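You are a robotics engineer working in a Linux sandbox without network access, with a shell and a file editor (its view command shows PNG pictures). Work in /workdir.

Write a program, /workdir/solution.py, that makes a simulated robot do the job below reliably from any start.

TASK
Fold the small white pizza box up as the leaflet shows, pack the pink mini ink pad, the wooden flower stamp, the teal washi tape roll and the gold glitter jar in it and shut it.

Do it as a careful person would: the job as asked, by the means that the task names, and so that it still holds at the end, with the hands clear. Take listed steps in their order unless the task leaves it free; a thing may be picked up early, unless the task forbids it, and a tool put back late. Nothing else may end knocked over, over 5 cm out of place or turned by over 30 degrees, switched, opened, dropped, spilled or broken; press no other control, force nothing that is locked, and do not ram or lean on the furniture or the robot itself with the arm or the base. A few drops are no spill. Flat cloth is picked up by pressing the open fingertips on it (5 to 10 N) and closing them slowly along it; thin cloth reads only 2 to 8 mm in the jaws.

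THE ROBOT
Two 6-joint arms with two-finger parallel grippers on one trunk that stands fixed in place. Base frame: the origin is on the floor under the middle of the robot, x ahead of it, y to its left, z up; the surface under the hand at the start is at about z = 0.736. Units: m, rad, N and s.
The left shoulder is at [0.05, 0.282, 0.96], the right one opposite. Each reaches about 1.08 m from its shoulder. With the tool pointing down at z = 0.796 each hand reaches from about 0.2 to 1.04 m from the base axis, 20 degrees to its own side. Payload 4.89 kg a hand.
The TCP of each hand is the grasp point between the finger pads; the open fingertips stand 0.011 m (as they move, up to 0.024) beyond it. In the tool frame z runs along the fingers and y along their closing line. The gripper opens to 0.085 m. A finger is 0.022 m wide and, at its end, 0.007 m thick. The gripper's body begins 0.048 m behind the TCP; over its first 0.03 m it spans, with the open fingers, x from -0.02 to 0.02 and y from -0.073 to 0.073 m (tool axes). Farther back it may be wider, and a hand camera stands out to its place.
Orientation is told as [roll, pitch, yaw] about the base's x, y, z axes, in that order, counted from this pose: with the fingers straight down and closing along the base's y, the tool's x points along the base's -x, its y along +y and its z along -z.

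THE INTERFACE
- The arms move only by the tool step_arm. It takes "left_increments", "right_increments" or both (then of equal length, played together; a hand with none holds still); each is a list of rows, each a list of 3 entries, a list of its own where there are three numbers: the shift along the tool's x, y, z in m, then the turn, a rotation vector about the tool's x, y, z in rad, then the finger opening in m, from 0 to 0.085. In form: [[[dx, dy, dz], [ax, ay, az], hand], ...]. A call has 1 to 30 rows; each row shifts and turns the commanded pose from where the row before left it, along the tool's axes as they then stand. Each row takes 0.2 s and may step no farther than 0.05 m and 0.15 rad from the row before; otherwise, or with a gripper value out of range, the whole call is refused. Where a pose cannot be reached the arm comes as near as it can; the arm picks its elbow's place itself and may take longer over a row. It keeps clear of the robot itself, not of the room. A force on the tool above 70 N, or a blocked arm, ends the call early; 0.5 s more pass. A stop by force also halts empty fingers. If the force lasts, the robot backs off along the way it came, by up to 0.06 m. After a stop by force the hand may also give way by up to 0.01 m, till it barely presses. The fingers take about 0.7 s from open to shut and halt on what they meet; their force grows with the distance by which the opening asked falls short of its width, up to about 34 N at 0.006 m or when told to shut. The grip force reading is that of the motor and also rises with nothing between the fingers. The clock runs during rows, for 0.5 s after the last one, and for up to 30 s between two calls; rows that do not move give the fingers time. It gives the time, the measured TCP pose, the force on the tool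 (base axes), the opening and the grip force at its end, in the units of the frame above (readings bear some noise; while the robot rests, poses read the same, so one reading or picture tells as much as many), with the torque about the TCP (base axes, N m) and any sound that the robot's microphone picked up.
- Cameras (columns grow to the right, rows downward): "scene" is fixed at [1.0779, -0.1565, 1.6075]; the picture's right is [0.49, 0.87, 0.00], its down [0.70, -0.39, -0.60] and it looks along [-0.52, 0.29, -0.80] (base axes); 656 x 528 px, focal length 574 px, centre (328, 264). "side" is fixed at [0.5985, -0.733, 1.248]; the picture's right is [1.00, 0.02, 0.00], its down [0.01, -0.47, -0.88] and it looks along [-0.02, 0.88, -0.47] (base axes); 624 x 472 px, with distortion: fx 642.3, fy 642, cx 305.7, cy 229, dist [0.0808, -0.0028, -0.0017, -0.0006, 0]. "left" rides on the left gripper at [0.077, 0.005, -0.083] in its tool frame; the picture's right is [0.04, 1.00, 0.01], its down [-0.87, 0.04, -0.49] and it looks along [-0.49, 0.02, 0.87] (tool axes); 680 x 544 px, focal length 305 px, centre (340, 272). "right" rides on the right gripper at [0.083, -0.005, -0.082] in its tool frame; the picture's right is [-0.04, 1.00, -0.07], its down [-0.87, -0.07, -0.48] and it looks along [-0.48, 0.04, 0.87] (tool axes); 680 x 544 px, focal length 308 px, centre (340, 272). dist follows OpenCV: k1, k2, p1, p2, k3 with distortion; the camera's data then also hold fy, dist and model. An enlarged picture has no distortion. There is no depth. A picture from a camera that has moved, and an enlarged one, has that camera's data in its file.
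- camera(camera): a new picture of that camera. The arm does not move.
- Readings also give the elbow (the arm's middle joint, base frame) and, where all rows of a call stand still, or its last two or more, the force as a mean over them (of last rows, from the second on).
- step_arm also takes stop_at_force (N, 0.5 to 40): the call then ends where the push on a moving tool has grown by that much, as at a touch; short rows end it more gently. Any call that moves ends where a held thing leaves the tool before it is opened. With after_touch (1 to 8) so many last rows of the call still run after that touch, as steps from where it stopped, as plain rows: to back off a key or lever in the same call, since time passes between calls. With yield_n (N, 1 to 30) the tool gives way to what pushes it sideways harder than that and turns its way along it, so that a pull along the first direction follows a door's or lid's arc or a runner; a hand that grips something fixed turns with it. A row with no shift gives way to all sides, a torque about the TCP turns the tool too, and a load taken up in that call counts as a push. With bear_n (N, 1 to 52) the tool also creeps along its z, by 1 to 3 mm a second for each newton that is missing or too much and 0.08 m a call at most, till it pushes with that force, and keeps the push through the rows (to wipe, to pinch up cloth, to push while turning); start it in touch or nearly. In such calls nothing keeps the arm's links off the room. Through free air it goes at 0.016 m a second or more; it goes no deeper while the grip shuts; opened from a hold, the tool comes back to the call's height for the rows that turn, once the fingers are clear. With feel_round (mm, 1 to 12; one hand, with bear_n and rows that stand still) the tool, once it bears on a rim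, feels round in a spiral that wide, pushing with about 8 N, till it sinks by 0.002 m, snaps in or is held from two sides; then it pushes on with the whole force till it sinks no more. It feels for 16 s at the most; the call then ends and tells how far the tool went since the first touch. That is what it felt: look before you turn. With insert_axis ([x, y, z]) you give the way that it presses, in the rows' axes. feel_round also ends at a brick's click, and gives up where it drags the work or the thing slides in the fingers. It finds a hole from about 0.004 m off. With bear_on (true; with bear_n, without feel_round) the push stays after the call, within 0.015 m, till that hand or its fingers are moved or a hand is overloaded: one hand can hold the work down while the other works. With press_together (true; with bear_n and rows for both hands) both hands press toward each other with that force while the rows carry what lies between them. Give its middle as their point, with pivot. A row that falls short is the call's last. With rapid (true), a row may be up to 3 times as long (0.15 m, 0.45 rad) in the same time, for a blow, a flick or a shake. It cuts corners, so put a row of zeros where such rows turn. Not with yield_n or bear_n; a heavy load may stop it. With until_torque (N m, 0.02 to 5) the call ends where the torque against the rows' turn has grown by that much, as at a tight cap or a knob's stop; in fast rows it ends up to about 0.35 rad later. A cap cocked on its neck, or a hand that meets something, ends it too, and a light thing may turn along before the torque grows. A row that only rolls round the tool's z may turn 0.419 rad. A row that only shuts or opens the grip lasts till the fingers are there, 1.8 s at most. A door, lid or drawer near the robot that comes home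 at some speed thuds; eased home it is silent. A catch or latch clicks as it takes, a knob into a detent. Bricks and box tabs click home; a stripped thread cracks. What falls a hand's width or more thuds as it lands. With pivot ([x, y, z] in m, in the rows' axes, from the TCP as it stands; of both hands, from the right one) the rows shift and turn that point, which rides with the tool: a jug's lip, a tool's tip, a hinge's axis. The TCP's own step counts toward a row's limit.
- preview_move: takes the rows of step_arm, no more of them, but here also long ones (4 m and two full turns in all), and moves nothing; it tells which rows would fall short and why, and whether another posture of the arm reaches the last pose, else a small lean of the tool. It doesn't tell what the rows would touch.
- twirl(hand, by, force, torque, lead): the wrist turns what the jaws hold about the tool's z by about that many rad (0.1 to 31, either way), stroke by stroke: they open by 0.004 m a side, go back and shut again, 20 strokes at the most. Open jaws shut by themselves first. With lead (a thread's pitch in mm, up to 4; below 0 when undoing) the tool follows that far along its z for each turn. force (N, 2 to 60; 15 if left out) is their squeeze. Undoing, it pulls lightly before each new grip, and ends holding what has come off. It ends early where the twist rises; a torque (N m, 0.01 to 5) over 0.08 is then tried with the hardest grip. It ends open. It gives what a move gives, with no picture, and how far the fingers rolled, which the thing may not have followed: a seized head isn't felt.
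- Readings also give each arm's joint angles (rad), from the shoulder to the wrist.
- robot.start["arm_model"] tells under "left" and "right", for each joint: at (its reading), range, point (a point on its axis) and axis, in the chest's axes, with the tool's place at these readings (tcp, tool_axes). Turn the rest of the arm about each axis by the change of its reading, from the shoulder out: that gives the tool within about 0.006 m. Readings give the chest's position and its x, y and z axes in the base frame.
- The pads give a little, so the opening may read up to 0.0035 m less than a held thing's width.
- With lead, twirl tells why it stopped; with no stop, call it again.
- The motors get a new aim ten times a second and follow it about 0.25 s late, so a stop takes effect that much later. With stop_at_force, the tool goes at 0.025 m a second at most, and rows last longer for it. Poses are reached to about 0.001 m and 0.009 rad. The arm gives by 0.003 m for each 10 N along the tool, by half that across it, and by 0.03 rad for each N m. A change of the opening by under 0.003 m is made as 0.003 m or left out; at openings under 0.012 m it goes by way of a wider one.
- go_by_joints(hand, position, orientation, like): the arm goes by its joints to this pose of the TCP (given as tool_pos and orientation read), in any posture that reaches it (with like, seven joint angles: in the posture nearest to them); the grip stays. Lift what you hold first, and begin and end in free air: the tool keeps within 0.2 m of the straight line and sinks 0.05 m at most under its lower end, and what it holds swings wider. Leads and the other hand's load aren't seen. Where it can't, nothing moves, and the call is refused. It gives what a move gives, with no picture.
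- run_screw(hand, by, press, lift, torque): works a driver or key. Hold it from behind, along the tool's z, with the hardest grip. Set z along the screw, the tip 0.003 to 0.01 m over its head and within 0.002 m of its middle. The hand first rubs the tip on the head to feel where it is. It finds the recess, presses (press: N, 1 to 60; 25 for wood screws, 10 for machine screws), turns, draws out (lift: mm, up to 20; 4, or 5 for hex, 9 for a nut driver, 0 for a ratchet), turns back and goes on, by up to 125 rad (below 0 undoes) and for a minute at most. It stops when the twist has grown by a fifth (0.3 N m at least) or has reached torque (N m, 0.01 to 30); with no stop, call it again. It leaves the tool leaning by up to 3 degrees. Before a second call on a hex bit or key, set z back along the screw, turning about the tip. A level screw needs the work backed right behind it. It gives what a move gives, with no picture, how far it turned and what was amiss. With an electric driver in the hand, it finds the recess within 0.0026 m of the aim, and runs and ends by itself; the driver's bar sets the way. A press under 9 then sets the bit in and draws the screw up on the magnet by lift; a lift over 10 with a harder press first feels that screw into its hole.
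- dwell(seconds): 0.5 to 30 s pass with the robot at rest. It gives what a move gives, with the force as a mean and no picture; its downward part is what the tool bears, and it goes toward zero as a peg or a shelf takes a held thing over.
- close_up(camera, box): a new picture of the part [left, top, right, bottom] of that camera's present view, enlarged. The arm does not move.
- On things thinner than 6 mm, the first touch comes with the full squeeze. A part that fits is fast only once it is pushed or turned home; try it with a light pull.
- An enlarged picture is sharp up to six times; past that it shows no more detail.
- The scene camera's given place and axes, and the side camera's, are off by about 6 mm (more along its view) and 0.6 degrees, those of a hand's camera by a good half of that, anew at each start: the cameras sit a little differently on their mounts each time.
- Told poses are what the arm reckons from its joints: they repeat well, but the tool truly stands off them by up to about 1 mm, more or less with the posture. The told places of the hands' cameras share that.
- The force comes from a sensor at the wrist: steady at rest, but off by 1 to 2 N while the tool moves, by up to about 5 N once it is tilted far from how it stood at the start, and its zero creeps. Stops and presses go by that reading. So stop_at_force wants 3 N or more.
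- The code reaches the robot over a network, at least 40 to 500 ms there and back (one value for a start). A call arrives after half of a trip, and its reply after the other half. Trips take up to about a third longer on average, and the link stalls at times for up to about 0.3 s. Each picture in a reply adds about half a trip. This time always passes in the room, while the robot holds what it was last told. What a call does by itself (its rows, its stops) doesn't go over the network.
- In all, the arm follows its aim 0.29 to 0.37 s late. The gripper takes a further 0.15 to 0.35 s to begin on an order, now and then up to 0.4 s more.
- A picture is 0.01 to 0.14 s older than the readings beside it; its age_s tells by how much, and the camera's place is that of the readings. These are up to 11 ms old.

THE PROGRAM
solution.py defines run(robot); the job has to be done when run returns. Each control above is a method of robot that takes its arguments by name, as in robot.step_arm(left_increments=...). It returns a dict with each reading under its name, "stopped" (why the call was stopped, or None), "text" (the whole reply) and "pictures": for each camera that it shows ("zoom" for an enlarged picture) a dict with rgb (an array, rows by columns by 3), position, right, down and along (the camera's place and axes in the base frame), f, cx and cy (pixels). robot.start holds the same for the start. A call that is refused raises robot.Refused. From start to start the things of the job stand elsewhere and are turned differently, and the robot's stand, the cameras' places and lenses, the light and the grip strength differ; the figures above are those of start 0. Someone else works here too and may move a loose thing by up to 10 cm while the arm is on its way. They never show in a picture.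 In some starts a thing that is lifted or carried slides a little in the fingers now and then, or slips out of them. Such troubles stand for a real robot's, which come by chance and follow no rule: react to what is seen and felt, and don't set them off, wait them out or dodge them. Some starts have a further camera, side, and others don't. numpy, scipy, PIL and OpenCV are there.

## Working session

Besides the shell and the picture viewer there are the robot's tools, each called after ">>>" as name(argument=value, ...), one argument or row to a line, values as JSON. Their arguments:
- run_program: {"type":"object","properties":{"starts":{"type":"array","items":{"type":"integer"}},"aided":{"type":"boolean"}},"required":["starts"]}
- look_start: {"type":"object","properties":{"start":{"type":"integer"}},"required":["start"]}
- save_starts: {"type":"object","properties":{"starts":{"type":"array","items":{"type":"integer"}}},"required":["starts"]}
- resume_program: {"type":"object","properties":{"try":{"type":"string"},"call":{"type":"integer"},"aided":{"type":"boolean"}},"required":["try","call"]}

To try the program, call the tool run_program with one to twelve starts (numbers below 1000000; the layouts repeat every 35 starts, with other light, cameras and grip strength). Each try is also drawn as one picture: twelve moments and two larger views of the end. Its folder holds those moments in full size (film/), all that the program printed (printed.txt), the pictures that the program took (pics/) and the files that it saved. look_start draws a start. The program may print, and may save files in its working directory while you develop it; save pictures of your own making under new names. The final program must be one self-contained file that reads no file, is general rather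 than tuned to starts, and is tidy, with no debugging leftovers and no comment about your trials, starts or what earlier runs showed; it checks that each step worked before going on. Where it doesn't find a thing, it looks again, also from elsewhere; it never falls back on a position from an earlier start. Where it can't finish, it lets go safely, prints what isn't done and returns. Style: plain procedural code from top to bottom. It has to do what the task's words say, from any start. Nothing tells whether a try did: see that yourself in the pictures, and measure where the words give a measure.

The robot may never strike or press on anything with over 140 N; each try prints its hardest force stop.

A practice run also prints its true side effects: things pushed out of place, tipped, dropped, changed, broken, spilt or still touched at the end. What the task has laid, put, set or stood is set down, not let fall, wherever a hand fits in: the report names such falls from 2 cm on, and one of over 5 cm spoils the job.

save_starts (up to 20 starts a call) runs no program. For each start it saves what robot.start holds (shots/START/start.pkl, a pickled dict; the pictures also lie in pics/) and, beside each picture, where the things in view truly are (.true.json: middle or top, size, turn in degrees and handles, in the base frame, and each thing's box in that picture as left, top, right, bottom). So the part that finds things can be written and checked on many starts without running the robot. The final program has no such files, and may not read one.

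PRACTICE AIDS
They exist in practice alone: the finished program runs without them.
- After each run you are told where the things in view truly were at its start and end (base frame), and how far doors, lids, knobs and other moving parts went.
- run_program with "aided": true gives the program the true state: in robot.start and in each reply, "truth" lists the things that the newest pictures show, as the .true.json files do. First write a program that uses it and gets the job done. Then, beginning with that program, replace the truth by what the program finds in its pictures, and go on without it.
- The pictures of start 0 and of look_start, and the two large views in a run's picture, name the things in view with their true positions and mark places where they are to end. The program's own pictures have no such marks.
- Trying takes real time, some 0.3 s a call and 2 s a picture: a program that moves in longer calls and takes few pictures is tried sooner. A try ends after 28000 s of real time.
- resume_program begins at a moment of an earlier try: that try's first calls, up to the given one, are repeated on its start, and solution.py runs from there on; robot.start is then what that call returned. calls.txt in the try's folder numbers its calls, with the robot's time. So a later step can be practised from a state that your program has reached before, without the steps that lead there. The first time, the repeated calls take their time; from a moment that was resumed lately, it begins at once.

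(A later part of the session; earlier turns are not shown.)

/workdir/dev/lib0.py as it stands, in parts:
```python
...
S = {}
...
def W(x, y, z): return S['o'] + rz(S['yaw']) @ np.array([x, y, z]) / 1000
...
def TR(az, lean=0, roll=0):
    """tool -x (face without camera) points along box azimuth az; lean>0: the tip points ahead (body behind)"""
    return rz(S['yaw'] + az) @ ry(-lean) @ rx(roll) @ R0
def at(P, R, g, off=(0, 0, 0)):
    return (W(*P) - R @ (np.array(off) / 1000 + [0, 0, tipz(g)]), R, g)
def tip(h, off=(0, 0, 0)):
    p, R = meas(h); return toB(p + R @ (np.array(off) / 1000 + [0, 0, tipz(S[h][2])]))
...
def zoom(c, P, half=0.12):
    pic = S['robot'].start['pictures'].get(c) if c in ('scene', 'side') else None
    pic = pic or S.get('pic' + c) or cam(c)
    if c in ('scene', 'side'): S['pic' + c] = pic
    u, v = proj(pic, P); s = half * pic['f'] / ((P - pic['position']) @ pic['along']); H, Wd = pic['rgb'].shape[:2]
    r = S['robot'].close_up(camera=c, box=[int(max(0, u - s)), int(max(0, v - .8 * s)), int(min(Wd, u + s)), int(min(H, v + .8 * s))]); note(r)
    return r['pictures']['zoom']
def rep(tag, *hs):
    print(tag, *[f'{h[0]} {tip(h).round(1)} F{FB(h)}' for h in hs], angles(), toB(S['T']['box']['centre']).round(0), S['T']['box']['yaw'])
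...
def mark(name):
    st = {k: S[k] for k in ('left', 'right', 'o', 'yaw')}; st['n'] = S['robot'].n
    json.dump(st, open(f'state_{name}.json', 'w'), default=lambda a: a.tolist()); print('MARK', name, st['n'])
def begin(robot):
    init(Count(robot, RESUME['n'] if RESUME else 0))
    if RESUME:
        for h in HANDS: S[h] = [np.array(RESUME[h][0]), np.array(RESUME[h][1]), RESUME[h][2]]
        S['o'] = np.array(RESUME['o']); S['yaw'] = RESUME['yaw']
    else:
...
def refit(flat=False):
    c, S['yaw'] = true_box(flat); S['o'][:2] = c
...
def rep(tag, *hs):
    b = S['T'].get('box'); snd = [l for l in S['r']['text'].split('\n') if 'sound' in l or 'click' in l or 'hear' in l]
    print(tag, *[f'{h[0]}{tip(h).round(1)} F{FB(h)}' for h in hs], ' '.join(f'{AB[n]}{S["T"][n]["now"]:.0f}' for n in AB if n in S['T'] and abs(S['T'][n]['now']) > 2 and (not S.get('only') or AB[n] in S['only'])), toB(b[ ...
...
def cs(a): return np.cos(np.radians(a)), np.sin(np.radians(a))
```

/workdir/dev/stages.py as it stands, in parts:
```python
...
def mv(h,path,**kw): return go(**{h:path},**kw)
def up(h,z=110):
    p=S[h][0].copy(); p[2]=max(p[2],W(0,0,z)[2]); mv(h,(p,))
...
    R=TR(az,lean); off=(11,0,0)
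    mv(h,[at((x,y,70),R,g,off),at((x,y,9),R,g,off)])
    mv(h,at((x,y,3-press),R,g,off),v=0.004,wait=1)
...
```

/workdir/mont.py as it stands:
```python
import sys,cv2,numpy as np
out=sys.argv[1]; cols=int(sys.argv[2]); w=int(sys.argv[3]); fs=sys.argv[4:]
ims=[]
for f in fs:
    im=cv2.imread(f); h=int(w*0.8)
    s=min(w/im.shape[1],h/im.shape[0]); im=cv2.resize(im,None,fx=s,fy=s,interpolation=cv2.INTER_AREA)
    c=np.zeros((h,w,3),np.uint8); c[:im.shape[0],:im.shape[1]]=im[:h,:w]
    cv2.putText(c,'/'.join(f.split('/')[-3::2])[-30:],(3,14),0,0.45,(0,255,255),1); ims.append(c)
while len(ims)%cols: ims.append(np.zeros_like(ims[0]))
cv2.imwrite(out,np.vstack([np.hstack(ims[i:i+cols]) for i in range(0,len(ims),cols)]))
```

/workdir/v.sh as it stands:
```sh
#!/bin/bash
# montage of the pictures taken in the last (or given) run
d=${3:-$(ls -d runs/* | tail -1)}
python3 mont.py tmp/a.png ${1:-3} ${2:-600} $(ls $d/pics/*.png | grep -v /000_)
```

```bash
cd /workdir && ./v.sh 3 520; head -c 1500 $(ls -d runs/* | tail -1)/printed.txt
```

```text
push r[  -0.6 -141.8    4.3] F[  2.8 -11.3   0.4] LS66 RS66 LFE86 RFE87 [-1.  1.  2.] t0
lift r[  -0.4 -105.2   64.6] F[ 1.   0.  -0.3] LS66 RS66 LFE86 RFE87 [-1.  1.  2.] t0
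rel r[  -0.7 -152.9   65.5] F[ 1.2  0.3 -0.3] LS66 RS66 LFE86 RFE87 [-1.  1.  2.] t0
under r[  -0.6 -204.6   14.8] F[0.2 0.3 0.5] LS66 RS66 LFE86 RFE87 [-1.  1.  2.] t0
up r[  -0.5 -108.3   69.9] F[-0.  -0.7  0. ] LS66 RS66 LFE86 RFE87 [-1.  1.  2.] t0
MARK fw 49
15 r[ -0.1 -95.2  71.8] F[ 0.6 -0.9 -0.3] LS66 RS66 LFE86 RFE87 [-1.  1.  2.] t0
30 r[ -0.3 -86.7  68.8] F[ 0.1 -0.2  0. ] LS66 RS66 LFE86 RFE87 [-1.  1.  2.] t0
45 r[ -0.2 -79.6  64.2] F[ 0.7 -0.   0.8] LS66 RS66 LFE86 RFE87 [-1.  1.  2.] t0
60 r[ -0.8 -74.9  57.8] F[ 0.5 -0.8  0.5] LS66 RS66 LFE86 RFE87 [-1.  1.  2.] t0
75 r[ -0.6 -71.6  50.3] F[0.3 0.5 0.4] LS66 RS66 LFE86 RFE87 [-1.  1.  2.] t0
90 r[ -0.2 -70.3  42.3] F[0.4 0.2 0.1] LS66 RS66 LFE86 RFE87 [-1.  1.  2.] t0
20 r[ -0.7 -66.5  34.2] F[0.6 0.  0.7] LS66 RS66 LFE86 RFE87 [-1.  1.  2.] t0
40 r[ -0.1 -68.3  27. ] F[0.2 0.2 0.6] LS66 RS66 LFE86 RFE87 [-1.  1.  2.] t0
60 r[ -0.7 -71.9  21.7] F[0.8 0.5 0.3] LS66 RS66 LFE86 RFE87 [-1.  1.  2.] t0
75 r[ -0.6 -74.6  18.7] F[0.1 0.2 0.3] LS66 RS66 LFE86 RFE87 [-1.  1.  2.] t0
90 r[ -0.7 -77.7  18.2] F[-0.7  0.5  0. ] LS66 RS66 LFE86 RFE87 [-1.  1.  2.] t0
sq r[ -0.5 -78.   18.6] F[-0.8  0.4 -0.2] LS66 RS66 LFE86 RFE87 [-1.  1.  2.] t0
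0.0
open r[ -0.4 -77.6  19.6] F[-0.5 -0.1  0.7] LS66 RS66 LFE86 RFE87 [-1.  1.  2.] t0
up r[ -0.5 -78.2  98
```

View /workdir/tmp/a.png

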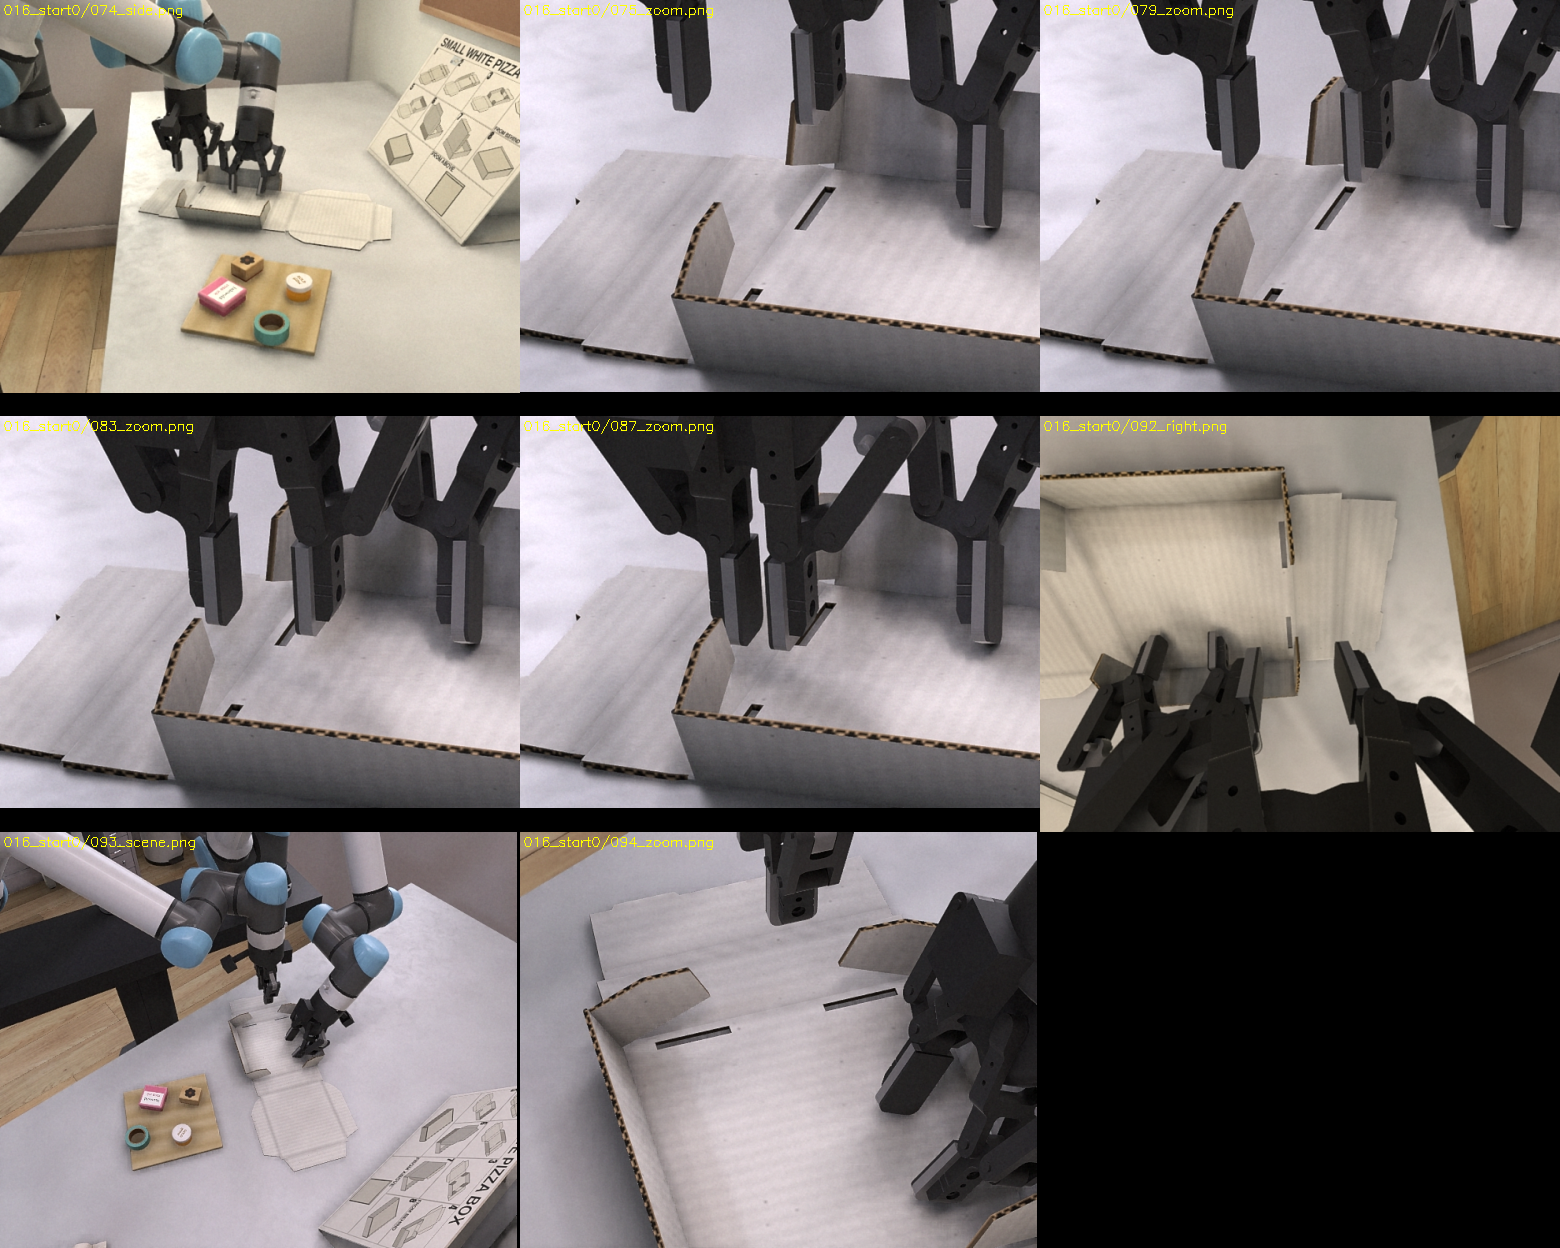

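```bash
cd /workdir && cat dev/lib0.py && cat dev/stages.py && cat dev/e7.py && cat dev/b.py && cat v.sh && ls; ls runs | tail -5
```

```text
import numpy as np, json, time, cv2
from scipy.spatial.transform import Rotation as Rot
np.set_printoptions(precision=4, suppress=True, linewidth=200)
R0 = np.diag([-1.0, 1.0, -1.0])
S = {}
HANDS = ('left', 'right')
def rx(a): return Rot.from_rotvec([np.radians(a), 0, 0]).as_matrix()
def ry(a): return Rot.from_rotvec([0, np.radians(a), 0]).as_matrix()
def rz(a): return Rot.from_rotvec([0, 0, np.radians(a)]).as_matrix()
def meas(h):
    r = S['r']
    return np.array(r[h + '_tool_pos']), Rot.from_euler('xyz', r[h + '_orientation']).as_matrix() @ R0
def force(h): return np.array(S['r'][h + '_ft_force'])
def init(robot):
    S['robot'] = robot; S['r'] = robot.start; S['T'] = {}
    note(robot.start)
    if 'left_tool_pos' not in robot.start: S['r'] = robot.dwell(seconds=0.5)
    for h in HANDS:
        p, R = meas(h); S[h] = [p, R, min(0.085, max(0,S['r'][h + '_grip_width']))]
def note(r):
    for t in r.get('truth') or []: S['T'][t['name'].replace('small white pizza ', '').replace('box ', '')] = t
def rows_for(cur, tgt, n):
    p, R, g = cur; rv = Rot.from_matrix(R.T @ tgt[1]).as_rotvec() / n; dp = (tgt[0] - p) / n; out = []
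    for i in range(n):
        out.append([list(map(float, R.T @ dp)), list(map(float, rv)), float(tgt[2])]); R = R @ Rot.from_rotvec(rv).as_matrix()
    return out
def go(left=None, right=None, v=0.04, w=0.14, wait=0, **kw):
    """each hand: list of (p,R,g) waypoints"""
    paths = {h: (p if isinstance(p, list) else [p]) for h, p in (('left', left), ('right', right)) if p is not None}
    m = max(map(len, paths.values())); poses = {h: [S[h]] for h in paths}
    for i in range(m):
        tg = {}; n = 1
        for h, P in paths.items():
            c = poses[h][-1]; t = list(P[min(i, len(P) - 1)]) + [None] * 2
            t = [c[k] if t[k] is None else t[k] for k in range(3)]; t[0] = np.array(t[0], float); tg[h] = t
            n = max(n, int(np.ceil(np.linalg.norm(t[0] - c[0]) / v)), int(np.ceil(Rot.from_matrix(c[1].T @ t[1]).magnitude() / w)))
        for h, t in tg.items():
            c = poses[h][-1]; rv = Rot.from_matrix(c[1].T @ t[1]).as_rotvec()
            poses[h] += [[c[0] + (t[0] - c[0]) * k / n, c[1] @ Rot.from_rotvec(rv * k / n).as_matrix(), t[2]] for k in range(1, n + 1)]
    todo = {h: P[1:] + P[-1:] * wait for h, P in poses.items()}
    while todo[h]:
        rows = {h + '_increments': [rows_for(a, b, 1)[0] for a, b in zip([S[h]] + P[:29], P[:30])] for h, P in todo.items()}
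        r = S['robot'].step_arm(**rows, **kw); S['r'] = r; note(r); done = min(30, len(todo[h]))
        if r['stopped']:
            import re
            mm = re.search(r'row (\d+)', r['stopped']); done = int(mm.group(1)) if mm else done
        for h in paths: S[h] = list(todo[h][done - 1])
        extra = [l for l in r['text'].split('\n') if not l.startswith(('time', 'left_', 'right_', 'chest', 'left joints', 'right joints', 'stopped'))]
        if extra: print('  >>', extra)
        if r['stopped']:
            for h in paths: S[h][:2] = meas(h)
            if 'held thing' in r['stopped']: done -= 1
            else:
                if 'stop_at_force' not in kw: print('STOPPED', r['stopped'])
                break
        todo = {h: P[done:] for h, P in todo.items()}
    for h in paths:
        if np.linalg.norm(meas(h)[0] - S[h][0]) > 0.02: print(r['text']); raise RuntimeError('off ' + h)
    return r
def cam(c):
    r = S['robot'].camera(camera=c); note(r); return r['pictures'][c]
def proj(pic, P):
    d = np.asarray(P) - pic['position']; z = d @ pic['along']
    return np.stack([pic['cx'] + pic['f'] * (d @ pic['right']) / z, pic['cy'] + pic['f'] * (d @ pic['down']) / z], -1)
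PIV = {'left side': (-76.5, 0), 'right side': (76.5, 0), 'left back ear': (-96.75, 78.2), 'right back ear': (96.75, 78.2), 'left front ear': (-96.75, -78.2), 'right front ear': (96.75, -78.2), 'back wall': (0, 81.6), 'front wall': (0, -81.6), 'wall top': (0, -120.7), 'inner wall': (0, -127.3), 'lid': (0, 120.7), 'lid flap': (0, 273.7), 'left lid wing': (-72.35, 197.3), 'right lid wing': (72.35, 197.3)}
def true_box(flat=True):
    T = S['T']; a = [(0, 0)]; b = [T['box']['centre'][:2]]
    for n, p in PIV.items():
        if n in T and (flat or n in ('left side', 'right side', 'back wall', 'front wall')): a.append(p); b.append(T[n]['pivot'][:2])
    a = np.array(a) / 1000; b = np.array(b); A = a - a.mean(0); B = b - b.mean(0)
    yaw = np.degrees(np.arctan2((A[:, 0] * B[:, 1] - A[:, 1] * B[:, 0]).sum(), (A * B).sum()))
    return b.mean(0) - rz(yaw)[:2, :2] @ a.mean(0), yaw
def angles(): return {n: t['now'] for n, t in S['T'].items() if 'now' in t and abs(t['now']) > 0.4}
def tipz(g): return float(np.interp(g, [0, 0.02, 0.035, 0.05, 0.07, 0.085], [0.024, 0.024, 0.023, 0.021, 0.0163, 0.011]))
def W(x, y, z): return S['o'] + rz(S['yaw']) @ np.array([x, y, z]) / 1000
def toB(p): return (np.asarray(p) - S['o']) @ rz(S['yaw']) * 1000
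def TR(az, lean=0, roll=0):
    """tool -x (face without camera) points along box azimuth az; lean>0: the tip points ahead (body behind)"""
    return rz(S['yaw'] + az) @ ry(-lean) @ rx(roll) @ R0
def at(P, R, g, off=(0, 0, 0)):
    return (W(*P) - R @ (np.array(off) / 1000 + [0, 0, tipz(g)]), R, g)
def tip(h, off=(0, 0, 0)):
    p, R = meas(h); return toB(p + R @ (np.array(off) / 1000 + [0, 0, tipz(S[h][2])]))
def FB(h): return (force(h) @ rz(S['yaw'])).round(1)
def zoom(c, P, half=0.12):
    pic = S['robot'].start['pictures'].get(c) if c in ('scene', 'side') else None
    pic = pic or S.get('pic' + c) or cam(c)
    if c in ('scene', 'side'): S['pic' + c] = pic
    u, v = proj(pic, P); s = half * pic['f'] / ((P - pic['position']) @ pic['along']); H, Wd = pic['rgb'].shape[:2]
    r = S['robot'].close_up(camera=c, box=[int(max(0, u - s)), int(max(0, v - .8 * s)), int(min(Wd, u + s)), int(min(H, v + .8 * s))]); note(r)
    return r['pictures']['zoom']
def rep(tag, *hs):
    print(tag, *[f'{h[0]} {tip(h).round(1)} F{FB(h)}' for h in hs], angles(), toB(S['T']['box']['centre']).round(0), S['T']['box']['yaw'])
RESUME = None
class Count:
    def __init__(s, robot, n): s.robot = robot; s.n = n; s.start = robot.start; s.Refused = robot.Refused
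    def __getattr__(s, name):
        def call(**kw):
            s.n += 1; return getattr(s.robot, name)(**kw)
        return call
def mark(name):
    st = {k: S[k] for k in ('left', 'right', 'o', 'yaw')}; st['n'] = S['robot'].n
    json.dump(st, open(f'state_{name}.json', 'w'), default=lambda a: a.tolist()); print('MARK', name, st['n'])
def begin(robot):
    init(Count(robot, RESUME['n'] if RESUME else 0))
    if RESUME:
        for h in HANDS: S[h] = [np.array(RESUME[h][0]), np.array(RESUME[h][1]), RESUME[h][2]]
        S['o'] = np.array(RESUME['o']); S['yaw'] = RESUME['yaw']
    else:
        c, S['yaw'] = true_box(); b = S['T']['box']; S['o'] = np.r_[c, (b['centre'][2] + np.mean(b['foot_top_z'])) / 2 - 0.0015]
def refit(flat=False):
    c, S['yaw'] = true_box(flat); S['o'][:2] = c
AB = {'left side':'LS','right side':'RS','left back ear':'LBE','right back ear':'RBE','left front ear':'LFE','right front ear':'RFE','back wall':'BW','front wall':'FW','wall top':'WT','inner wall':'IW','lid':'LID','lid flap':'FLAP','left lid wing':'LW','right lid wing':'RW'}
def rep(tag, *hs):
    b = S['T'].get('box'); snd = [l for l in S['r']['text'].split('\n') if 'sound' in l or 'click' in l or 'hear' in l]
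    print(tag, *[f'{h[0]}{tip(h).round(1)} F{FB(h)}' for h in hs], ' '.join(f'{AB[n]}{S["T"][n]["now"]:.0f}' for n in AB if n in S['T'] and abs(S['T'][n]['now']) > 2 and (not S.get('only') or AB[n] in S['only'])), toB(b['centre']).round(0), f"t{b['tilt']}", *snd)
def dwell(t): S['r'] = S['robot'].dwell(seconds=t); note(S['r'])
def cs(a): return np.cos(np.radians(a)), np.sin(np.radians(a))
HAND={1:'right',-1:'left'}
def mv(h,path,**kw): return go(**{h:path},**kw)
def up(h,z=110):
    p=S[h][0].copy(); p[2]=max(p[2],W(0,0,z)[2]); mv(h,(p,))
def hold(h,x,y,az,lean=30,g=0.07,press=12):
    R=TR(az,lean); off=(11,0,0)
    mv(h,[at((x,y,70),R,g,off),at((x,y,9),R,g,off)])
    mv(h,at((x,y,3-press),R,g,off),v=0.004,wait=1)
def edge_lift(h,hinge,out,L,pre=14,top=48,g=0.04,roll=10,k=1):
    """hinge: xy on crease; out: azimuth of the panel"""
    R=TR(out+90*k,0,roll*k); off=(0,-g*500*k,0); d=np.array([*cs(out),0]); H=np.array([*hinge,0.]); Z=np.array([0,0,1.])
    mv(h,[at(H+d*(L+6)+Z*70,R,g,off),at(H+d*(L+6)+Z*6,R,g,off)])
    mv(h,[at(H+d*(L+5)+Z*0.6,R,g,off),at(H+d*(L-pre)+Z*0.6,R,g,off)],v=0.003,wait=2); rep('push',h)
    mv(h,[at(H+d*(L*cs(a)[0]-pre)+Z*(0.9+0.92*L*cs(a)[1]),R,g,off) for a in np.arange(4,top+1,4)],v=0.01,wait=1); rep('lift',h)
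    return R,g,off,d,H,Z
def side(s,holdt=5):
    h=HAND[s]
    hold(HAND[-s],-s*50,0,90-90*s)
    R,g,off,d,H,Z=edge_lift(h,(s*76.5,0),90-90*s,39.5,k=s)
    arc=lambda a,r=30: at(H+d*(r*cs(a)[0]+1.5*cs(a)[1])+Z*(1.5+r*cs(a)[1]-1.5*cs(a)[0]),R,g,off)
    mv(h,[at(H+d*46+Z*26,R,g,off),at(H+d*46+Z*4,R,g,off)],v=0.015); rep('rel',h)
    mv(h,[at(H+d*35+Z*5,R,g,off),at(H+d*26+Z*16,R,g,off)]+[arc(a) for a in range(60,136,15)],v=0.006); rep('over',h)
    dwell(holdt)
    mv(h,[arc(a) for a in (110,85,60)]+[at(H+d*30+Z*60,R,g,off)],v=0.01); rep('free',h)
def ear(s,e,al=70,top=170):
    h=HAND[s]; R=TR(90+90*s,90-al)
    u=np.array([s*cs(al)[0],0,cs(al)[1]]); n=np.array([-s*cs(al)[1],0,cs(al)[0]]); Y=np.array([0,e,0.]); H=np.array([s*76.5,e*78.2,1.5])
    def P(b,r=30,ht=16):
        c,sn=cs(b); return at(H+u*ht+r*(Y*c+n*sn)-13.5*(n*c-Y*sn),R,0.0)
    mv(h,[P(-20,ht=65),P(-20)])
    mv(h,[P(b) for b in np.linspace(0,top,14)],v=0.01,wait=2); rep('ear',h)
    mv(h,[P(top-30),P(top-60),P(top-90),P(top-95,ht=65)],v=0.015); rep('free')
def run(robot):
    begin(robot); S['only']=['LS','RS','LFE','RFE','FW','WT','IW']
    up('left',50); refit()
    hold('left',-45,20,0,g=0.05)
    up('right',100)
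    h='right'
    R,g,off,d,H,Z=edge_lift(h,(0,-81.6),-90,82.4,pre=7,top=52,k=-1)
    mv(h,[at(H+d*92+Z*62,R,g,off)],v=0.015); rep('rel',h)
    R=TR(180); g=0.04
    B=lambda y,z,g=0.04: at((0,y-g*500,z),R,g)
    mv(h,[B(-185,70),B(-185,15)]); rep('under',h)
    mv(h,[B(-81.6-70*cs(a)[0]-7,70*cs(a)[1]) for a in range(15,91,15)],v=0.01); rep('up',h)
    mark('fw')
    for a in [15,30,45,60,75,90]:
        mv(h,B(-80+33*cs(a)[1]-4,42+31*cs(a)[0]),v=0.005,wait=2); rep(a,h)
        if a in (45,90): zoom('side',W(0,-70,25),0.09)
    for a in [20,40,60,75,90]:
        y=-73.7+24*cs(a)[0]; z=42-24*cs(a)[1]
        mv(h,B(y,z,(y+83.3)/1000),v=0.003,wait=3); rep(a,h)
        if a in (40,90): zoom('side',W(0,-70,25),0.09)
    mv(h,(None,None,0.0),wait=3); rep('sq',h); print(S['r']['right_grip_width'])
    mv(h,(None,None,0.04),wait=3); rep('open',h)
    up(h,120); rep('up',h); cam('right');zoom('scene',W(0,-30,25),0.12)
    mark('front')
import sys,glob,json
src=open('dev/lib0.py').read()
if len(sys.argv)>2:
    f=glob.glob(f'runs/{sys.argv[2]}*/**/state_{sys.argv[3]}.json',recursive=True)[0]; st=json.load(open(f)); print(f,st['n'])
    src=src.replace('RESUME = None','RESUME = '+repr(st))
open('solution.py','w').write(src+open('dev/stages.py').read()+open(f'dev/{sys.argv[1]}.py').read())
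#!/bin/bash
# montage of the pictures taken in the last (or given) run
d=${3:-$(ls -d runs/* | tail -1)}
python3 mont.py tmp/a.png ${1:-3} ${2:-600} $(ls $d/pics/*.png | grep -v /000_)
dev
mont.py
pics
runs
shots
solution.py
start0
tmp
v.sh
014_start30
014_start35
014_start6
015_start0
016_start0
```

```bash
cd /workdir && cat runs/016_start0/printed.txt | head -30; ls runs/016_start0 runs/016_start0/pics; cat runs/015_start0/printed.txt | head -40; ls start0/pics
```

```text
push r[  -0.6 -141.8    4.3] F[  2.8 -11.3   0.4] LS66 RS66 LFE86 RFE87 [-1.  1.  2.] t0
lift r[  -0.4 -105.2   64.6] F[ 1.   0.  -0.3] LS66 RS66 LFE86 RFE87 [-1.  1.  2.] t0
rel r[  -0.7 -152.9   65.5] F[ 1.2  0.3 -0.3] LS66 RS66 LFE86 RFE87 [-1.  1.  2.] t0
under r[  -0.6 -204.6   14.8] F[0.2 0.3 0.5] LS66 RS66 LFE86 RFE87 [-1.  1.  2.] t0
up r[  -0.5 -108.3   69.9] F[-0.  -0.7  0. ] LS66 RS66 LFE86 RFE87 [-1.  1.  2.] t0
MARK fw 49
15 r[ -0.1 -95.2  71.8] F[ 0.6 -0.9 -0.3] LS66 RS66 LFE86 RFE87 [-1.  1.  2.] t0
30 r[ -0.3 -86.7  68.8] F[ 0.1 -0.2  0. ] LS66 RS66 LFE86 RFE87 [-1.  1.  2.] t0
45 r[ -0.2 -79.6  64.2] F[ 0.7 -0.   0.8] LS66 RS66 LFE86 RFE87 [-1.  1.  2.] t0
60 r[ -0.8 -74.9  57.8] F[ 0.5 -0.8  0.5] LS66 RS66 LFE86 RFE87 [-1.  1.  2.] t0
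75 r[ -0.6 -71.6  50.3] F[0.3 0.5 0.4] LS66 RS66 LFE86 RFE87 [-1.  1.  2.] t0
90 r[ -0.2 -70.3  42.3] F[0.4 0.2 0.1] LS66 RS66 LFE86 RFE87 [-1.  1.  2.] t0
20 r[ -0.7 -66.5  34.2] F[0.6 0.  0.7] LS66 RS66 LFE86 RFE87 [-1.  1.  2.] t0
40 r[ -0.1 -68.3  27. ] F[0.2 0.2 0.6] LS66 RS66 LFE86 RFE87 [-1.  1.  2.] t0
60 r[ -0.7 -71.9  21.7] F[0.8 0.5 0.3] LS66 RS66 LFE86 RFE87 [-1.  1.  2.] t0
75 r[ -0.6 -74.6  18.7] F[0.1 0.2 0.3] LS66 RS66 LFE86 RFE87 [-1.  1.  2.] t0
90 r[ -0.7 -77.7  18.2] F[-0.7  0.5  0. ] LS66 RS66 LFE86 RFE87 [-1.  1.  2.] t0
sq r[ -0.5 -78.   18.6] F[-0.8  0.4 -0.2] LS66 RS66 LFE86 RFE87 [-1.  1.  2.] t0
0.0
open r[ -0.4 -77.6  19.6] F[-0.5 -0.1  0.7] LS66 RS66 LFE86 RFE87 [-1.  1.  2.] t0
up r[ -0.5 -78.2  98.1] F[ 0.9 -0.3 -0.6] LS66 RS66 LFE86 RFE87 [-1.  1.  2.] t0
MARK front 71
runs/016_start0:
calls.txt
film
film.png
pics
printed.txt
solution.py
state_front.json
state_fw.json

runs/016_start0/pics:
074_side.json
074_side.png
075_zoom.json
075_zoom.png
079_zoom.json
079_zoom.png
083_zoom.json
083_zoom.png
087_zoom.json
087_zoom.png
092_right.json
092_right.png
093_scene.json
093_scene.png
094_zoom.json
094_zoom.png
push r[89.  -0.1  4.1] F[18.3  0.6  2.8]  [-5.  1.  2.] t0
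lift r[73.3  0.1 34.8] F[14.1 -0.4  8.6] RS52 [-5.  1.  2.] t0
rel r[103.3  -0.9   8.1] F[0.1 0.4 0.7] RS23 [-5.  1.  2.] t0
over r[37.1 -0.2 29.9] F[ 3.2 -0.6  6.1] RS121 [-5.  1.  2.] t0
free r[86.4 -0.5 63.4] F[0.6 0.1 0.2] RS70 [-5.  1.  2.] t0
push l[-88.    0.6   4.7] F[-16.1   1.5   0.1] RS70 [6. 0. 2.] t0
lift l[-73.4   0.7  34.6] F[-12.4   0.1   6.4] LS51 RS70 [6. 0. 2.] t0
rel l[-102.2   -0.7    7.7] F[-0.6 -0.4  0.1] LS22 RS70 [6. 1. 2.] t0
over l[-37.6   0.1  29.5] F[-4.3  1.2  4.4] LS120 RS70 [5. 1. 2.] t0
free l[-86.1  -0.5  63.6] F[-0.2 -0.7 -1. ] LS70 RS70 [5. 1. 2.] t0
MARK sides 21
ear l[-64.2 -51.8  22.5] F[ 0.  -0.9  0. ] LS65 RS70 LFE166 [-0.  0.  2.] t0
free LS65 RS70 LFE86 [-0.  0.  2.] t0
ear l[-56.5  58.8  25.8] F[ 0.9  0.2 -0.3] LS66 RS70 LBE148 LFE86 [-1. -0.  2.] t0
free LS66 RS70 LBE76 LFE86 [-1. -0.  2.] t0
ear r[ 64.6 -51.   22.9] F[-0.  -0.4  0.5] LS66 RS66 LBE76 LFE86 RFE167 [-0. -0.  2.] t0
free LS66 RS66 LBE76 LFE86 RFE87 [-0.  1.  2.] t0
ear r[59.8 55.1 24.8] F[0.1 0.8 1. ] LS66 RS66 LBE76 RBE159 LFE86 RFE87 [-0.  1.  2.] t0
free LS66 RS66 LBE76 RBE83 LFE86 RFE87 [-0.  1.  2.] t0
MARK ears 38
000_left.json
000_left.png
000_right.json
000_right.png
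000_scene.json
000_scene.png
000_side.json
000_side.png
```

View /workdir/start0/pics/000_scene.png

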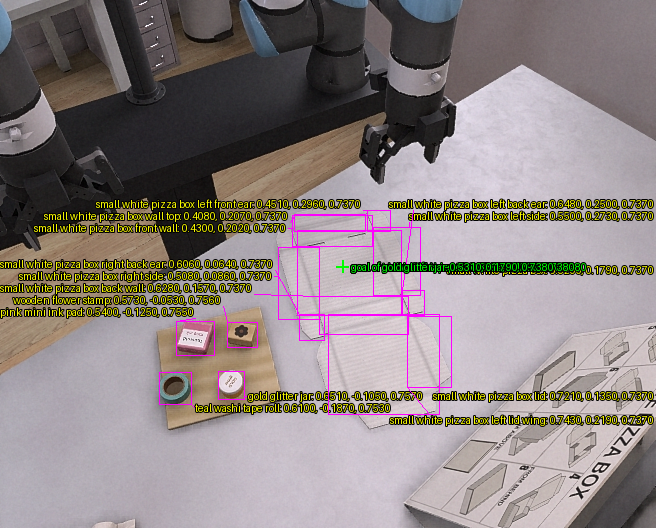

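```bash
cd /workdir && cat > dev/e8.py <<'EOF'
def run(robot):
    begin(robot); S['only']=['LS','RS','LFE','RFE','FW','WT','IW']
    up('left',50); refit()
    hold('left',-45,20,0,g=0.05)
    up('right',100)
    h='right'
    g=0.04;k=-1;out=-90;L=82.4;pre=14
    R=TR(out+90*k,0,10*k); off=(0,-g*500*k,0); d=np.array([*cs(out),0]); H=np.array([0,-81.6,0.]); Z=np.array([0,0,1.])
    mv(h,[at(H+d*(L+6)+Z*70,R,g,off),at(H+d*(L+6)+Z*6,R,g,off)])
    mark('pre')
    mv(h,[at(H+d*(L+5)+Z*0.6,R,g,off),at(H+d*(L-pre)+Z*0.6,R,g,off)],v=0.003,wait=2); rep('push',h)
    for a in [1,2,3,5,8,12,16,20,28,36,44,52]:
        mv(h,at(H+d*(L*cs(a)[0]-pre)+Z*(0.9+0.97*L*cs(a)[1]),R,g,off),v=0.005,wait=1); rep(a,h); print(tip(h,off))
    zoom('side',W(0,-70,25),0.12)
    mark('lift')
EOF
python3 dev/b.py e8 015 ears
```

```text
runs/015_start0/state_ears.json 38
```

>>> resume_program(
  try="015_start0",
  call=38,
  aided=true,
)

```text
start 0: the program ran to its end; ended at 137 s after 21 calls; force stops 0; side effects: kit box is still touched; picture: runs/017_start0/film.png
truly, at the start (base frame, m): small white pizza box middle [0.529, 0.179, 0.737], turned -103.0 degrees; pink mini ink pad middle [0.54, -0.125, 0.755], turned -128.0 degrees; small white pizza box inside top [0.531, 0.179, 0.738], turned -103.0 degrees; wooden flower stamp middle [0.573, -0.053, 0.756], turned -129.0 degrees; teal washi tape roll middle [0.61, -0.187, 0.753], turned 85.0 degrees; gold glitter jar middle [0.651, -0.105, 0.757], turned -58.0 degrees; small white pizza box left side middle [0.55, 0.273, 0.737], turned to 0.0 degrees (shut 90.0, open 0.0); small white pizza box left back ear middle [0.648, 0.25, 0.737], turned to 0.0 degrees (shut 90.0, open 0.0); small white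 pizza box back wall middle [0.628, 0.157, 0.737], turned to -0.0 degrees (shut 90.0, open 0.0); small white pizza box left front ear middle [0.451, 0.296, 0.737], turned to 0.0 degrees (shut 90.0, open 0.0); small white pizza box front wall middle [0.43, 0.202, 0.737], turned to -0.0 degrees (shut 90.0, open 0.0); small white pizza box wall top middle [0.408, 0.207, 0.737], turned to 0.0 degrees (shut 90.0, open 0.0); small white pizza box right side middle [0.508, 0.086, 0.737], turned to 0.0 degrees (shut 90.0, open 0.0); small white pizza box left lid wing middle [0.743, 0.219, 0.737], turned to 0.0 degrees (shut 90.0, open 0.0); small white pizza box right back ear middle [0.606, 0.064, 0.737], turned to 0.0 degrees (shut 90.0, open 0.0); small white pizza box lid middle [0.721, 0.135, 0.737], turned to 0.0 degrees (shut 90.0, open 0.0)
truly, at the end (base frame, m): small white pizza box middle [0.54, 0.18, 0.737], turned -102.0 degrees; pink mini ink pad middle [0.54, -0.125, 0.755], turned -128.0 degrees; small white pizza box inside top [0.541, 0.179, 0.738], turned -102.0 degrees; wooden flower stamp middle [0.573, -0.053, 0.756], turned -129.0 degrees; teal washi tape roll middle [0.61, -0.187, 0.753], turned 85.0 degrees; gold glitter jar middle [0.651, -0.105, 0.757], turned -58.0 degrees; small white pizza box left side middle [0.557, 0.262, 0.755], turned to 65.5 degrees (shut 90.0, open 0.0); small white pizza box left back ear middle [0.634, 0.226, 0.764], turned to 76.4 degrees (shut 90.0, open 0.0); small white pizza box front wall middle [0.44, 0.2, 0.737], turned to 0.3 degrees (shut 90.0, open 0.0); small white pizza box wall top middle [0.418, 0.205, 0.737], turned to 0.6 degrees (shut 90.0, open 0.0); small white pizza box left front ear middle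 [0.474, 0.257, 0.765], turned to 86.4 degrees (shut 90.0, open 0.0); small white pizza box right front ear middle [0.449, 0.135, 0.765], turned to 87.0 degrees (shut 90.0, open 0.0); small white pizza box inner wall middle [0.396, 0.21, 0.737], turned to -1.1 degrees (shut 90.0, open 0.0); small white pizza box back wall middle [0.639, 0.159, 0.737], turned to 0.0 degrees (shut 90.0, open 0.0); small white pizza box right back ear middle [0.606, 0.1, 0.764], turned to 82.5 degrees (shut 90.0, open 0.0); small white pizza box right side middle [0.522, 0.097, 0.755], turned to 65.8 degrees (shut 90.0, open 0.0)
truly, parts that move: small white pizza box left side turns from 90 (shut) to 0 (open) degrees: 0 at the start, 0 to 65.5 on the way, 65.5 at the end; small white pizza box left back ear turns from 90 (shut) to 0 (open) degrees: 0 at the start, 0 to 76.5 on the way, 76.4 at the end; small white pizza box back wall turns from 90 (shut) to 0 (open) degrees: -0 at the start, -0 to 0.1 on the way, 0 at the end; small white pizza box left front ear turns from 90 (shut) to 0 (open) degrees: 0 at the start, 0 to 86.5 on the way, 86.4 at the end; small white pizza box front wall turns from 90 (shut) to 0 (open) degrees: -0 at the start, -0 to 13.5 on the way, 0.3 at the end; small white pizza box wall top turns from 90 (shut) to 0 (open) degrees: 0 at the start, 0 to 15.9 on the way, 0.6 at the end; small white pizza box right side turns from 90 (shut) to 0 (open) degrees: 0 at the start, 0 to 65.8 on the way, 65.8 at the end; small white pizza box left lid wing turns from 90 (shut) to 0 (open) degrees: 0 at the start, 0 to 0 on the way, 0 at the end
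MARK pre 44
push r[  -0.6 -135.8    4.2] F[  1.7 -14.9   0.7] LS66 RS66 LFE86 RFE87 [-2.  7.  2.] t0
1 r[  -0.7 -135.5    5.2] F[  2.2 -14.1   0. ] LS66 RS66 LFE86 RFE87 [-2.  7.  2.] t0
[  -0.5706 -155.288     1.9994]
2 r[  -0.5 -135.2    6.6] F[  2.1 -13.9   0.1] LS66 RS66 LFE86 RFE87 [-2.  7.  2.] t0
[  -0.3423 -154.9304    3.3994]
3 r[  -0.6 -135.3    8.6] F[  3.1 -12.3   0. ] LS66 RS66 LFE86 RFE87 WT3 IW2 [-2.  7.  2.] t0
[  -0.4185 -155.0243    5.3833]
5 r[  -0.5 -134.6   11.1] F[  3.5 -12.6   1. ] LS66 RS66 LFE86 RFE87 WT4 IW4 [-2.  7.  2.] t0
[  -0.3741 -154.2977    7.8833]
8 r[  -0.4 -133.6   15.5] F[  2.4 -12.1   0.9] LS66 RS66 LFE86 RFE87 FW2 WT6 IW6 [-2.  7.  2.] t0
[  -0.2752 -153.3542   12.2833]
12 r[  -0.6 -132.3   21.3] F[  3.9 -11.    0.9] LS66 RS66 LFE86 RFE87 FW4 WT9 IW8 [-2.  8.  2.] t0
[  -0.4578 -152.0632   18.0833]
16 r[  -0.9 -130.6   26.7] F[ 3.1 -9.4  1.3] LS66 RS66 LFE86 RFE87 FW6 WT11 IW10 [-2.  8.  2.] t0
[  -0.759  -150.3313   23.4511]
20 r[  -0.7 -128.2   32.6] F[ 0.3 -8.8  1.8] LS66 RS66 LFE86 RFE87 FW9 WT12 IW11 [-2.  8.  2.] t0
[  -0.7046 -147.9349   29.3511]
28 r[  -1.3 -122.5   42.5] F[ 1.7 -7.4  1.2] LS66 RS66 LFE86 RFE87 FW14 WT16 IW14 [-2.  8.  2.] t0
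[  -1.2755 -142.2612   39.2029]
36 r[  -0.6 -114.4   51.2] F[ 0.9  0.1 -0.5] LS66 RS66 LFE86 RFE87 [-2.  8.  2.] t0
[  -0.5866 -134.0938   47.6598]
44 r[  -0.3 -106.4   60.5] F[ 1.2  0.1 -0.4] LS66 RS66 LFE86 RFE87 [-2.  8.  2.] t0
[  -0.3151 -126.046    56.9598]
52 r[ -0.8 -98.5  68.2] F[ 1.1 -0.4 -0.2] LS66 RS66 LFE86 RFE87 [-2.  8.  2.] t0
[  -0.727  -118.1492   64.6598]
MARK lift 59
```

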